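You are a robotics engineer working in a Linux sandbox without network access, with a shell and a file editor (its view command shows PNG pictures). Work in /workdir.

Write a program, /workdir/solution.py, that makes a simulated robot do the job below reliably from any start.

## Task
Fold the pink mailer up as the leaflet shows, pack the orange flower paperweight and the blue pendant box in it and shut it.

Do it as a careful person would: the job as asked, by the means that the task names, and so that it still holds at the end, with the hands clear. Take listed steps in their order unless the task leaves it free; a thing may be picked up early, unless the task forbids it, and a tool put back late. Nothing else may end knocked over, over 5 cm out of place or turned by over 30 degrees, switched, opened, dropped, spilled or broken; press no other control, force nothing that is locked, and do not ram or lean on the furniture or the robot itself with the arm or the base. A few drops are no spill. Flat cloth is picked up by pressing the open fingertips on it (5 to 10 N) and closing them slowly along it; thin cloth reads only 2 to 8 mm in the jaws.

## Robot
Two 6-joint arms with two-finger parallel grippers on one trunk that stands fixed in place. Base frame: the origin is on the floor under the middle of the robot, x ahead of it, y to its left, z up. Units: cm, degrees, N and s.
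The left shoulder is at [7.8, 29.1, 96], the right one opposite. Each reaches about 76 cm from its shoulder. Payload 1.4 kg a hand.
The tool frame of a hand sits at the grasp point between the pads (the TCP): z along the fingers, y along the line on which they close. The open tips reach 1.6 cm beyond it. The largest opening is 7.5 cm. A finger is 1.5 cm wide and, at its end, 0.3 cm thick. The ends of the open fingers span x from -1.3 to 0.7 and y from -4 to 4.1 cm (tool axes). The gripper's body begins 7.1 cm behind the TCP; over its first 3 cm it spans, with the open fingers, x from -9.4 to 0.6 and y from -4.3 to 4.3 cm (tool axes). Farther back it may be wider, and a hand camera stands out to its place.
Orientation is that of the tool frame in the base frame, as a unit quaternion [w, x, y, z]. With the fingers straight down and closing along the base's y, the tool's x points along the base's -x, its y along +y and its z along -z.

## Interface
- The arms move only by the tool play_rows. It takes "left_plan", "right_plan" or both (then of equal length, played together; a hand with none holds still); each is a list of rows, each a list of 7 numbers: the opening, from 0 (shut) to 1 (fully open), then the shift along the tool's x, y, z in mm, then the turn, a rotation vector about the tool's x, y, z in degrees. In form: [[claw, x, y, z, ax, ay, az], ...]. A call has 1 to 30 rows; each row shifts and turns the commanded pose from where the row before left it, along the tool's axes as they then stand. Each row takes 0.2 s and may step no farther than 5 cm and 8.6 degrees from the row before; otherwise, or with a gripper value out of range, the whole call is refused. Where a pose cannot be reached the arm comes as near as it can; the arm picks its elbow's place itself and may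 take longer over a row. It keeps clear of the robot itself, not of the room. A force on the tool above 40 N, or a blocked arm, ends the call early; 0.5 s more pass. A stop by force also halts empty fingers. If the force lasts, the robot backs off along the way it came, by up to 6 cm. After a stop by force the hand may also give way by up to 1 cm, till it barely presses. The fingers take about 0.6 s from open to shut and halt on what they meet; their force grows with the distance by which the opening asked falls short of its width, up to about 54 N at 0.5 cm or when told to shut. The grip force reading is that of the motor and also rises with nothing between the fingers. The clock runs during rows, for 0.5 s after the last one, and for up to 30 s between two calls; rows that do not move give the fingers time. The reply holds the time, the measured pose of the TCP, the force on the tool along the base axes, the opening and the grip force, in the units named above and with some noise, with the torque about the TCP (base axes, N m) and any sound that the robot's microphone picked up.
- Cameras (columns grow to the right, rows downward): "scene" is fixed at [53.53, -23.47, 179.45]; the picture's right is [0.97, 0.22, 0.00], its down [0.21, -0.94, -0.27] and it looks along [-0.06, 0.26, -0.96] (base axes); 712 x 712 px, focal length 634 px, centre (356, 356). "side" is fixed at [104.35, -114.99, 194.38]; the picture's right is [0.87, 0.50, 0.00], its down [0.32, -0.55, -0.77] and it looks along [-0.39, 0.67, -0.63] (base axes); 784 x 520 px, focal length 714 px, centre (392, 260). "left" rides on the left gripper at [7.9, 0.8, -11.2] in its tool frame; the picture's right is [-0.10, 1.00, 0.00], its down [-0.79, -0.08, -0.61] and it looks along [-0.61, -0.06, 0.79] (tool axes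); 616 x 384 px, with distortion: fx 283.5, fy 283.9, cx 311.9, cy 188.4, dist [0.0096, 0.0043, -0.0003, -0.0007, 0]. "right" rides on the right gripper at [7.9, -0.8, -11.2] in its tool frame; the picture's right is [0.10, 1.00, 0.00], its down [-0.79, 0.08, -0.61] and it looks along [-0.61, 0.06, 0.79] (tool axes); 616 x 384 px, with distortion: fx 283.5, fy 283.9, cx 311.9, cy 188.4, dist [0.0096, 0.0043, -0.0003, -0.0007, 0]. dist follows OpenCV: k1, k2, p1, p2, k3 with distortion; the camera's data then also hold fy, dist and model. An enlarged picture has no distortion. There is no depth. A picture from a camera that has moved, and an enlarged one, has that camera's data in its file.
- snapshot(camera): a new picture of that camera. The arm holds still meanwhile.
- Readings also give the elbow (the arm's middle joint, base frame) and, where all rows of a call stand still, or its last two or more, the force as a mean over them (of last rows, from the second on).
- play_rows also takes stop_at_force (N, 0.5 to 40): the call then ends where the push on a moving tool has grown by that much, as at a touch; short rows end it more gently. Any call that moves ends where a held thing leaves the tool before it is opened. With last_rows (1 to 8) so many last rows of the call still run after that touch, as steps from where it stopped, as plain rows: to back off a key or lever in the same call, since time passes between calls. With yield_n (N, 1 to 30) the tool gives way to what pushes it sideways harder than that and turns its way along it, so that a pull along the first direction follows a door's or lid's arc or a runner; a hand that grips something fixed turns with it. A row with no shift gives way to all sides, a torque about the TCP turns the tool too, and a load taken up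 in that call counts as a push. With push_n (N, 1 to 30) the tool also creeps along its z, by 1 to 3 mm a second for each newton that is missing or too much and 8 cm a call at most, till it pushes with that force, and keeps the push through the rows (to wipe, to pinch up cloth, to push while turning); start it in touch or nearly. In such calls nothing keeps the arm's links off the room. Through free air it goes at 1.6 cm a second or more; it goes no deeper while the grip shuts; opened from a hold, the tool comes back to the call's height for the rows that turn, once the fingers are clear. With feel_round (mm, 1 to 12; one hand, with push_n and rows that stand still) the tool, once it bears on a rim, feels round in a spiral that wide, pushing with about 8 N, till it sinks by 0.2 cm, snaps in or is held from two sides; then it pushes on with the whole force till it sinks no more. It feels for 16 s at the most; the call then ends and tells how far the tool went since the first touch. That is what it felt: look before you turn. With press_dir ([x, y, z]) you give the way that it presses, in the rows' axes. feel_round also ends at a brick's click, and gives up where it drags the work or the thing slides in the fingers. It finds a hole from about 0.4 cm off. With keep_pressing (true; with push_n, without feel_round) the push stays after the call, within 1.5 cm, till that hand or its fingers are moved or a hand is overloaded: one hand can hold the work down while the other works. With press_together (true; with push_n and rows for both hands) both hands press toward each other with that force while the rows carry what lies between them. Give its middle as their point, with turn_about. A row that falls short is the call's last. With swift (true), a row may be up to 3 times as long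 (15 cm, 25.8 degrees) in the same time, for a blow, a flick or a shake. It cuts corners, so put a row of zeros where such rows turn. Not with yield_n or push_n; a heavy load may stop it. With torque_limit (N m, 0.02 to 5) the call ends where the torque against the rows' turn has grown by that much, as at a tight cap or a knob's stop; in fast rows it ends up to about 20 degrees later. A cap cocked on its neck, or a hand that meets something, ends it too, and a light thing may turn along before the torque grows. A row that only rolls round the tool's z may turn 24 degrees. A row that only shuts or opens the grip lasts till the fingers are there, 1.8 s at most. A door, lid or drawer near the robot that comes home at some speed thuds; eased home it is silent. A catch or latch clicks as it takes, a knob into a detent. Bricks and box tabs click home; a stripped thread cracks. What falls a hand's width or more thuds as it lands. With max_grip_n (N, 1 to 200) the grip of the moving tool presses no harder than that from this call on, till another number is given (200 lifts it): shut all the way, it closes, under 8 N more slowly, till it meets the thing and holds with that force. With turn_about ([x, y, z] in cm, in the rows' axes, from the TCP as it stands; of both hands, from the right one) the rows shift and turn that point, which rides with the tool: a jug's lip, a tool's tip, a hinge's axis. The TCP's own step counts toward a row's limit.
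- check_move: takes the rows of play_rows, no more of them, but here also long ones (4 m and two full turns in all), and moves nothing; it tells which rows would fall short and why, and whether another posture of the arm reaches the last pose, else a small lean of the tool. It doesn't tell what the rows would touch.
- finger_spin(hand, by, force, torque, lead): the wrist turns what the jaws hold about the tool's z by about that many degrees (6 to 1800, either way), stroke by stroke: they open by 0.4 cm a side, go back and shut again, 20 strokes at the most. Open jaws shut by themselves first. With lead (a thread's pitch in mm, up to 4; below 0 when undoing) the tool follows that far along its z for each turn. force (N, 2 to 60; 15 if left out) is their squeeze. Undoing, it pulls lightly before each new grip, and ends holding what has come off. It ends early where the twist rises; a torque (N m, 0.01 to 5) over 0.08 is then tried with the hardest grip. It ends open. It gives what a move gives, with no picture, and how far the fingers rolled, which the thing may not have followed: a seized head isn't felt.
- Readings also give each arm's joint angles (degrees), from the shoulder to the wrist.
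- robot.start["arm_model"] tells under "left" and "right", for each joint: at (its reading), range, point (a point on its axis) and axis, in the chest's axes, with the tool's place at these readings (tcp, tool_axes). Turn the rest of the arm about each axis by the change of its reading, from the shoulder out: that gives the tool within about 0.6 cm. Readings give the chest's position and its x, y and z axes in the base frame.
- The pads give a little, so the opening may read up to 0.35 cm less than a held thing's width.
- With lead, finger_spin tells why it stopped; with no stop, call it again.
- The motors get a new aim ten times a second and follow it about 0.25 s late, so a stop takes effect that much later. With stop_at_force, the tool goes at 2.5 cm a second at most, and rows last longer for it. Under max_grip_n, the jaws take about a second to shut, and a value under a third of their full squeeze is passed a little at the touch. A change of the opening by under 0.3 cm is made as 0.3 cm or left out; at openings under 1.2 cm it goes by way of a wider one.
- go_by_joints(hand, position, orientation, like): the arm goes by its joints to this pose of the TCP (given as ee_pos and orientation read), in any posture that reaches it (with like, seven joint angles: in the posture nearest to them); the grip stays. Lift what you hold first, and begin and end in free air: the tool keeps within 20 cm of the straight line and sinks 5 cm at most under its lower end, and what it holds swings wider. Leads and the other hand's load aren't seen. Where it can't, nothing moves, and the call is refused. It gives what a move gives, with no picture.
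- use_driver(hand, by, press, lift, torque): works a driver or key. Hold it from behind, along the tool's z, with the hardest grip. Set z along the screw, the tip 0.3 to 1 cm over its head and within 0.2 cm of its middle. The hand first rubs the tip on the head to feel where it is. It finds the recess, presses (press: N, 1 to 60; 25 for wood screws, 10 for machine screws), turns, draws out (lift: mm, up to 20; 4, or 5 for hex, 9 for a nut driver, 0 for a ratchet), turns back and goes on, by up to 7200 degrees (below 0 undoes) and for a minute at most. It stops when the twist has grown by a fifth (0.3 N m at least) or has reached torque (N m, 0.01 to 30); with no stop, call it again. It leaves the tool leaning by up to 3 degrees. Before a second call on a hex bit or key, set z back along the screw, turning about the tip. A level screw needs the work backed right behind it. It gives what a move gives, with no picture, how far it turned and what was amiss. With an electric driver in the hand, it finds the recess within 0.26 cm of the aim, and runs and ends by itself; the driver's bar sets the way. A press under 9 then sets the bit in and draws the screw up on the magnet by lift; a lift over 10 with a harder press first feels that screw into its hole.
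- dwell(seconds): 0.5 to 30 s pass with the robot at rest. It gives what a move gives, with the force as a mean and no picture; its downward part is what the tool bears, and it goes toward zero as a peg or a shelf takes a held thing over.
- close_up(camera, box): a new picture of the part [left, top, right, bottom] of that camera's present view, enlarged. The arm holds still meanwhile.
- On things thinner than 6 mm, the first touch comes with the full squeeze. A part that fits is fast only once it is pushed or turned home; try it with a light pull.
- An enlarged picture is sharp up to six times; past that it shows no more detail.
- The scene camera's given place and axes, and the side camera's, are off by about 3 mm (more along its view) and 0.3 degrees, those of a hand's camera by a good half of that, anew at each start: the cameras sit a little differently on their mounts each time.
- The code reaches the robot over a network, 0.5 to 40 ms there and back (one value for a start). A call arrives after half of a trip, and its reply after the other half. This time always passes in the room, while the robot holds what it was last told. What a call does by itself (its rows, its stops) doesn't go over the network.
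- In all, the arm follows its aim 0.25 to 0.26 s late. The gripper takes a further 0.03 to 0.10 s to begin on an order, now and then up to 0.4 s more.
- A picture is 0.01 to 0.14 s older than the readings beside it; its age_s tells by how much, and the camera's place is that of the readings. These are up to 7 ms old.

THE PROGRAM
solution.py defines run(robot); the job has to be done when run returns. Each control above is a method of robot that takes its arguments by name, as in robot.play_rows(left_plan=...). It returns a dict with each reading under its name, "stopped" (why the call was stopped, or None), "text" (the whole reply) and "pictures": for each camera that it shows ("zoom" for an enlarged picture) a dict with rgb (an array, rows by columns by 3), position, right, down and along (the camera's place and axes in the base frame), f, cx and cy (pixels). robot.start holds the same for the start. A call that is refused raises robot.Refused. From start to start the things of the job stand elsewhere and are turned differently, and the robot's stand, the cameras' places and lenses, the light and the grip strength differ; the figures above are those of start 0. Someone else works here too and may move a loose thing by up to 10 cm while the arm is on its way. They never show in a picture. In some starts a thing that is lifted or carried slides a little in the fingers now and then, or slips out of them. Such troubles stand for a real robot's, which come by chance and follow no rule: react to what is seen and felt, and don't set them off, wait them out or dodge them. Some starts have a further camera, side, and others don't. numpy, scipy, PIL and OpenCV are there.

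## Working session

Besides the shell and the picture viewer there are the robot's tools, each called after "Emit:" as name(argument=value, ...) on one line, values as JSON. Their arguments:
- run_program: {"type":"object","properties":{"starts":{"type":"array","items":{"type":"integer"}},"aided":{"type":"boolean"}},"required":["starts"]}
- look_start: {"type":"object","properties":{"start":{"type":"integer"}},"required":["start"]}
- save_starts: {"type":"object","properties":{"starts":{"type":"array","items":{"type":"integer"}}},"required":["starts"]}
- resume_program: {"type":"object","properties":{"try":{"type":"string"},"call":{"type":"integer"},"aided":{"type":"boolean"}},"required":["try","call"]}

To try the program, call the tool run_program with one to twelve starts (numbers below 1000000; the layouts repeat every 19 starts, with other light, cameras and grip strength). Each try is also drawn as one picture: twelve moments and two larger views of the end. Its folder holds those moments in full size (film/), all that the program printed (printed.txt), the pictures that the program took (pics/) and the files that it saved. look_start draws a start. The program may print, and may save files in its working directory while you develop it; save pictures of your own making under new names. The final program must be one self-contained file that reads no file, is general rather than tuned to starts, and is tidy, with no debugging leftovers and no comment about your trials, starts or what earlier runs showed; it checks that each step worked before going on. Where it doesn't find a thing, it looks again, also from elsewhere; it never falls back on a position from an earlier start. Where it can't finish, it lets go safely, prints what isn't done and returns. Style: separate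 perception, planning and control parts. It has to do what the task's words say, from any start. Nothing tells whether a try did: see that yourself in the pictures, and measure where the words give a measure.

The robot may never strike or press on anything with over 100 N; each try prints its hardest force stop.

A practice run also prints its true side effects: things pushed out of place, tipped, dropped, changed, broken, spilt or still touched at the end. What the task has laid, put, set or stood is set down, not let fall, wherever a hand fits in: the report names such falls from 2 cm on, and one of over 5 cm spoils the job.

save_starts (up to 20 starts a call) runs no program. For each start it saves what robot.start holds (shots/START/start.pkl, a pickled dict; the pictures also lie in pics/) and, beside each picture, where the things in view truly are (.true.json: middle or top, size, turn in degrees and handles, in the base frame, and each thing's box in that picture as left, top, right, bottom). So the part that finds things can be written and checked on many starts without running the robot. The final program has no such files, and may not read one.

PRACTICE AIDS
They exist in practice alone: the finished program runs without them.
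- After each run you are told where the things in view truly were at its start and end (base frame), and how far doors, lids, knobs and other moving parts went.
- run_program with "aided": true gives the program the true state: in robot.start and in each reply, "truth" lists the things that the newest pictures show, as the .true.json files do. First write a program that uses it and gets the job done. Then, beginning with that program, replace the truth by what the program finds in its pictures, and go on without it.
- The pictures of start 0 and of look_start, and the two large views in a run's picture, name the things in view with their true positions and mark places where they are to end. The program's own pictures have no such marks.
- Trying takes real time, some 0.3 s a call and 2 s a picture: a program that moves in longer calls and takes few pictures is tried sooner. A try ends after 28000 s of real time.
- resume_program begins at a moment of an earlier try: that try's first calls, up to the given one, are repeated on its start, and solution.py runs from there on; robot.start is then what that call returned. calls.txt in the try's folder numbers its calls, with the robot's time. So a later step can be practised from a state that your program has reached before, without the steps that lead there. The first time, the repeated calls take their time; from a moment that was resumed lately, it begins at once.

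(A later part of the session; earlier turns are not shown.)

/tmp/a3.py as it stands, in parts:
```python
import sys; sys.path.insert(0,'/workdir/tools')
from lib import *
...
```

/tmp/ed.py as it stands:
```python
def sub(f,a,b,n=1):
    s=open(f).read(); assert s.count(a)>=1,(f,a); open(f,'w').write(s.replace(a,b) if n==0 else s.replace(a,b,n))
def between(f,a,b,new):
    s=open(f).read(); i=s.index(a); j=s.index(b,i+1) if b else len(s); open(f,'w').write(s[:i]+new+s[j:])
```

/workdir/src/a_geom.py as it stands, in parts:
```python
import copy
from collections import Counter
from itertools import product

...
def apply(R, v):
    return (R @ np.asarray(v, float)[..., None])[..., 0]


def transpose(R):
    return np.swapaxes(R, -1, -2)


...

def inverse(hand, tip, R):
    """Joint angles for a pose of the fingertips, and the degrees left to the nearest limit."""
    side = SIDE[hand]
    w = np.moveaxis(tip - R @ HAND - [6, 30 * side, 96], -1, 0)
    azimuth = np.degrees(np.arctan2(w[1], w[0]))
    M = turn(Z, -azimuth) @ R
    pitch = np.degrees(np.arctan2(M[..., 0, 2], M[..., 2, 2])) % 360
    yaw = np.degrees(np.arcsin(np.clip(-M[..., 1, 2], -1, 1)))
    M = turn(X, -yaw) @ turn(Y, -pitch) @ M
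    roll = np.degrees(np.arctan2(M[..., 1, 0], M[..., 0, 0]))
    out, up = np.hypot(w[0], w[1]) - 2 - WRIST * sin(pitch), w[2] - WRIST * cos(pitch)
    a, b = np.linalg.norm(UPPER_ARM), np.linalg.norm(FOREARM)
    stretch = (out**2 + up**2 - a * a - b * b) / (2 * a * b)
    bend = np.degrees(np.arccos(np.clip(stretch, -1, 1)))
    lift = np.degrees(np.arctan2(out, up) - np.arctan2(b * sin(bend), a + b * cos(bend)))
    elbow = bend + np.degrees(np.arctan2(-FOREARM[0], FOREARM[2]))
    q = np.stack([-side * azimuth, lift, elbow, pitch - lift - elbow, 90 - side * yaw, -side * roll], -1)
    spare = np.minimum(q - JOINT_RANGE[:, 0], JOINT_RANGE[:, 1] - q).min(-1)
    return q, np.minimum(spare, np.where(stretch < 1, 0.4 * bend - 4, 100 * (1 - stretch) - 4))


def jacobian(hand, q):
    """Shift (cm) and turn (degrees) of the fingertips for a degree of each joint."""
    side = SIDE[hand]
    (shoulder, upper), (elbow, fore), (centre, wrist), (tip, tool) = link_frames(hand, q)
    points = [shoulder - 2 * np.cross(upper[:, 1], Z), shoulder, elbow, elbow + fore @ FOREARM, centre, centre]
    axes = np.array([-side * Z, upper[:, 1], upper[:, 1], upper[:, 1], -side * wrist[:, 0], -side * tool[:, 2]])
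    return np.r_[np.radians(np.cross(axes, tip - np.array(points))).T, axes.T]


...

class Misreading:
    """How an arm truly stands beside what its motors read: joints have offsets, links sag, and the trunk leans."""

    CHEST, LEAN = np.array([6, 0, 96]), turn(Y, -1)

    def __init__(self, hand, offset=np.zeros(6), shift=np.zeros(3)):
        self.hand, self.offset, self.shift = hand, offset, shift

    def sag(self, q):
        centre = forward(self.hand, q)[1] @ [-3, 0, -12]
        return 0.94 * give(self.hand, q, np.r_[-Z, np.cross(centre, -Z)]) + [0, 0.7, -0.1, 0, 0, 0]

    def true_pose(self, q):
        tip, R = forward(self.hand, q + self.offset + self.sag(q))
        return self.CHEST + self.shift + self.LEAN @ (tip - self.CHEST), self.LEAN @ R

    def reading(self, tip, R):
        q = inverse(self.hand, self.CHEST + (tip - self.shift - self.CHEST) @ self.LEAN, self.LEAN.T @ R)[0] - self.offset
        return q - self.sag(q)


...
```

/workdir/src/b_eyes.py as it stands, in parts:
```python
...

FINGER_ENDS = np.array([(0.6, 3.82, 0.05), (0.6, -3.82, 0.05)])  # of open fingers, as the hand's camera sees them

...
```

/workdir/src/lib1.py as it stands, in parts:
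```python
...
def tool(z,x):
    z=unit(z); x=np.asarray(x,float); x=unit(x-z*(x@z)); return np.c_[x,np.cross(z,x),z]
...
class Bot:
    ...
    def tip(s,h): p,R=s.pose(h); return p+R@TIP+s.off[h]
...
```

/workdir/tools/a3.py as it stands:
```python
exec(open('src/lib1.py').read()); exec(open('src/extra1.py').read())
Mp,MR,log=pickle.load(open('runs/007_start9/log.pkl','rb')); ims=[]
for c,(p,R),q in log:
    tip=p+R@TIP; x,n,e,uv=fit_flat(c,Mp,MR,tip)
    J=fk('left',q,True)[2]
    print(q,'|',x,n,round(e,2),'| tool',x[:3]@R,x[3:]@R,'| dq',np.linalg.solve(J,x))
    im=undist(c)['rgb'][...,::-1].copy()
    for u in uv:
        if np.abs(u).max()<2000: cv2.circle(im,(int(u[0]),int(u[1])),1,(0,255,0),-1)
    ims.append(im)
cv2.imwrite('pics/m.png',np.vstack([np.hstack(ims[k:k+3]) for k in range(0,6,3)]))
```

View /workdir/pics/m.png

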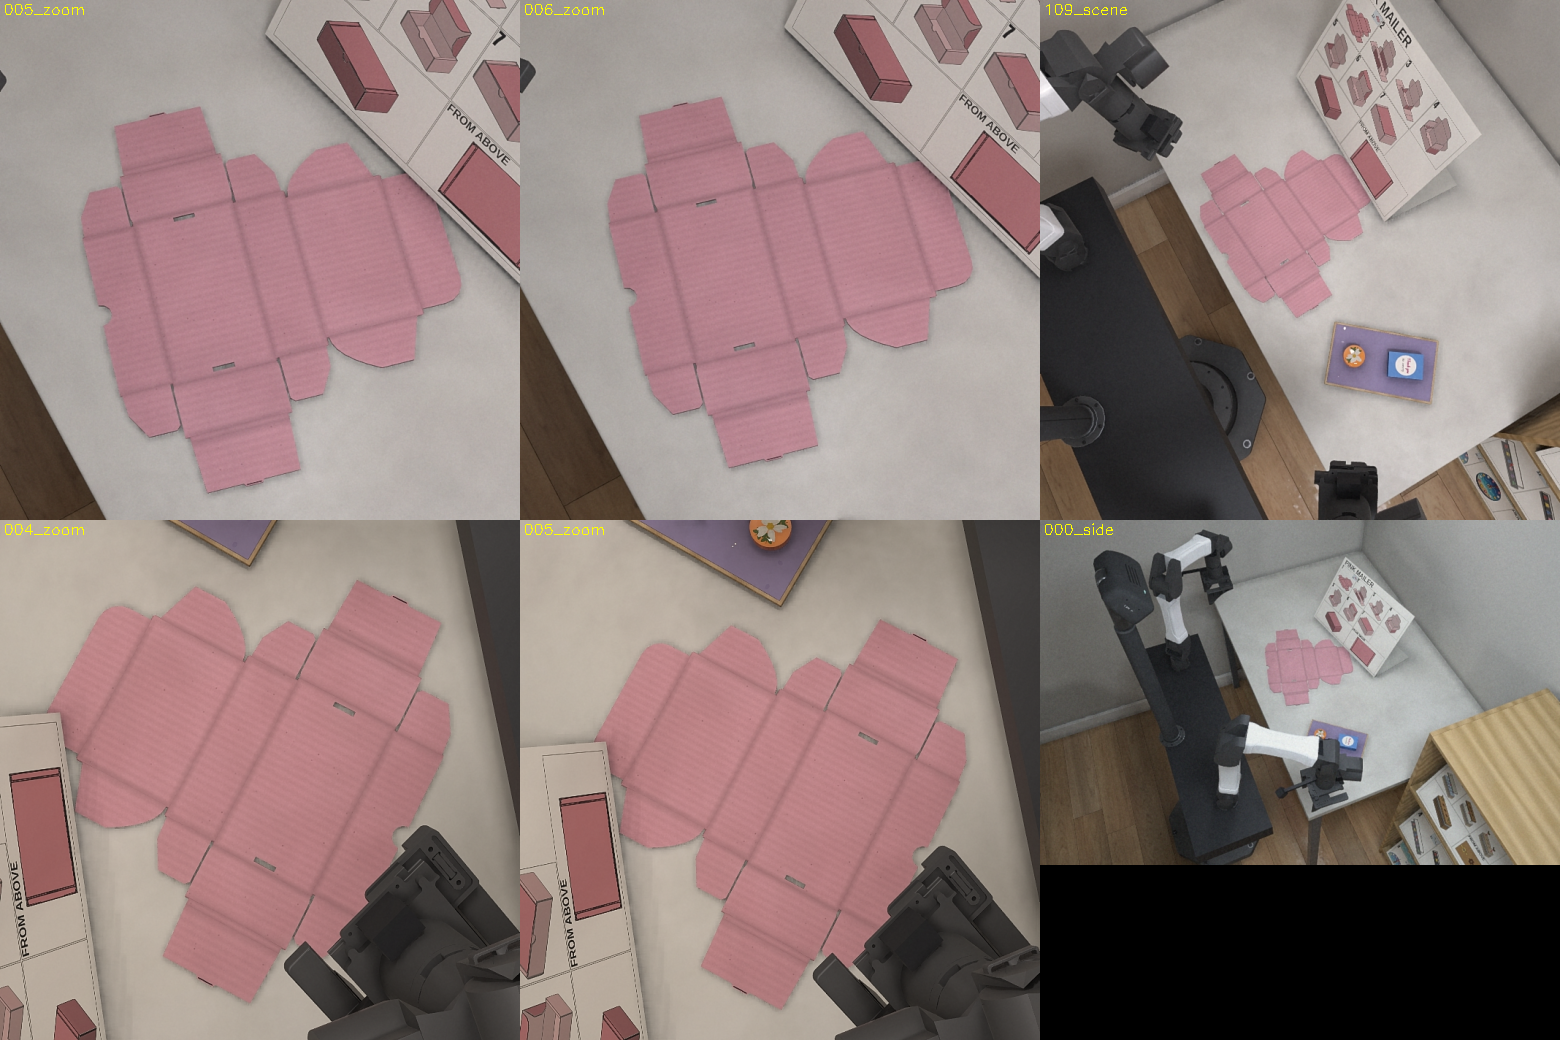

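```bash
cd /workdir
cat tools/ed.py; cat > /tmp/e1.py <<'E'
import sys; sys.path.insert(0,'/workdir/tools')
from ed import *
# ---- geometry
sub('a_geom','import copy\n','import copy\nimport re\n')
sub('a_geom','''    spare = np.minimum(q - JOINT_RANGE[:, 0], JOINT_RANGE[:, 1] - q).min(-1)
    return q, np.minimum(spare, np.where''','''    return q, np.minimum(to_limits(q), np.where''')
sub('a_geom','def inverse(hand','''def to_limits(q):
    return np.minimum(q - JOINT_RANGE[:, 0], JOINT_RANGE[:, 1] - q).min(-1)


def inverse(hand''')
between('a_geom','    points = [shoulder - 2 * np.cross','class Misreading','''    across = upper[..., 1]
    points = np.stack([shoulder - 2 * np.cross(across, Z), shoulder, elbow, elbow + fore @ FOREARM, centre, centre], -2)
    axes = np.stack([0 * across - side * Z, across, across, across, -side * wrist[..., 0], -side * tool[..., 2]], -2)
    return transpose(np.concatenate([np.radians(np.cross(axes, tip[..., None, :] - points)), axes], -1))


def give(hand, q, load):
    """The degrees by which the joints give way when the fingertips exert a push (N, N cm)."""
    return np.degrees(apply(transpose(jacobian(hand, q)), load * np.repeat([np.degrees(1), 1], 3)) / 100 / JOINT_STIFFNESS)


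''')
sub('a_geom','np.r_[-Z, np.cross(centre, -Z)])','np.concatenate([0 * centre - Z, np.cross(centre, -Z)], -1))')
sub('b_eyes','(0.6, 3.82, 0.05), (0.6, -3.82, 0.05)','(0.6, 3.97, 0.05), (0.6, -3.97, 0.05)')
E
python3 /tmp/e1.py; timeout 200 python3 /tmp/a3.py | head -3
```

```text
def sub(f,a,b,n=1):
    s=open(f).read(); assert s.count(a)>=1,(f,a); open(f,'w').write(s.replace(a,b) if n==0 else s.replace(a,b,n))
def between(f,a,b,new):
    s=open(f).read(); i=s.index(a); j=s.index(b,i+1) if b else len(s); open(f,'w').write(s[:i]+new+s[j:])
19
[ 0.03 -0.03  0.64  0.07 -0.04  0.42] [0.1  0.16 0.27 0.13 0.15 0.29] [ 0  0  0 11 11 11]
[[ 0.75  1.    0.83 -0.14  0.47  0.65  0.63  0.39  0.63  0.69  0.61  0.82  0.98  0.74  0.86  0.77  0.88  0.51  0.17]Traceback (most recent call last):
  File "/tmp/e1.py", line 4, in <module>
    sub('a_geom','import copy\n','import copy\nimport re\n')
    ~~~^^^^^^^^^^^^^^^^^^^^^^^^^^^^^^^^^^^^^^^^^^^^^^^^^^^^^
  File "/workdir/tools/ed.py", line 2, in sub
    s=open(f).read(); assert s.count(a)>=1,(f,a); open(f,'w').write(s.replace(a,b) if n==0 else s.replace(a,b,n))
      ~~~~^^^
FileNotFoundError: [Errno 2] No such file or directory: 'a_geom'
```

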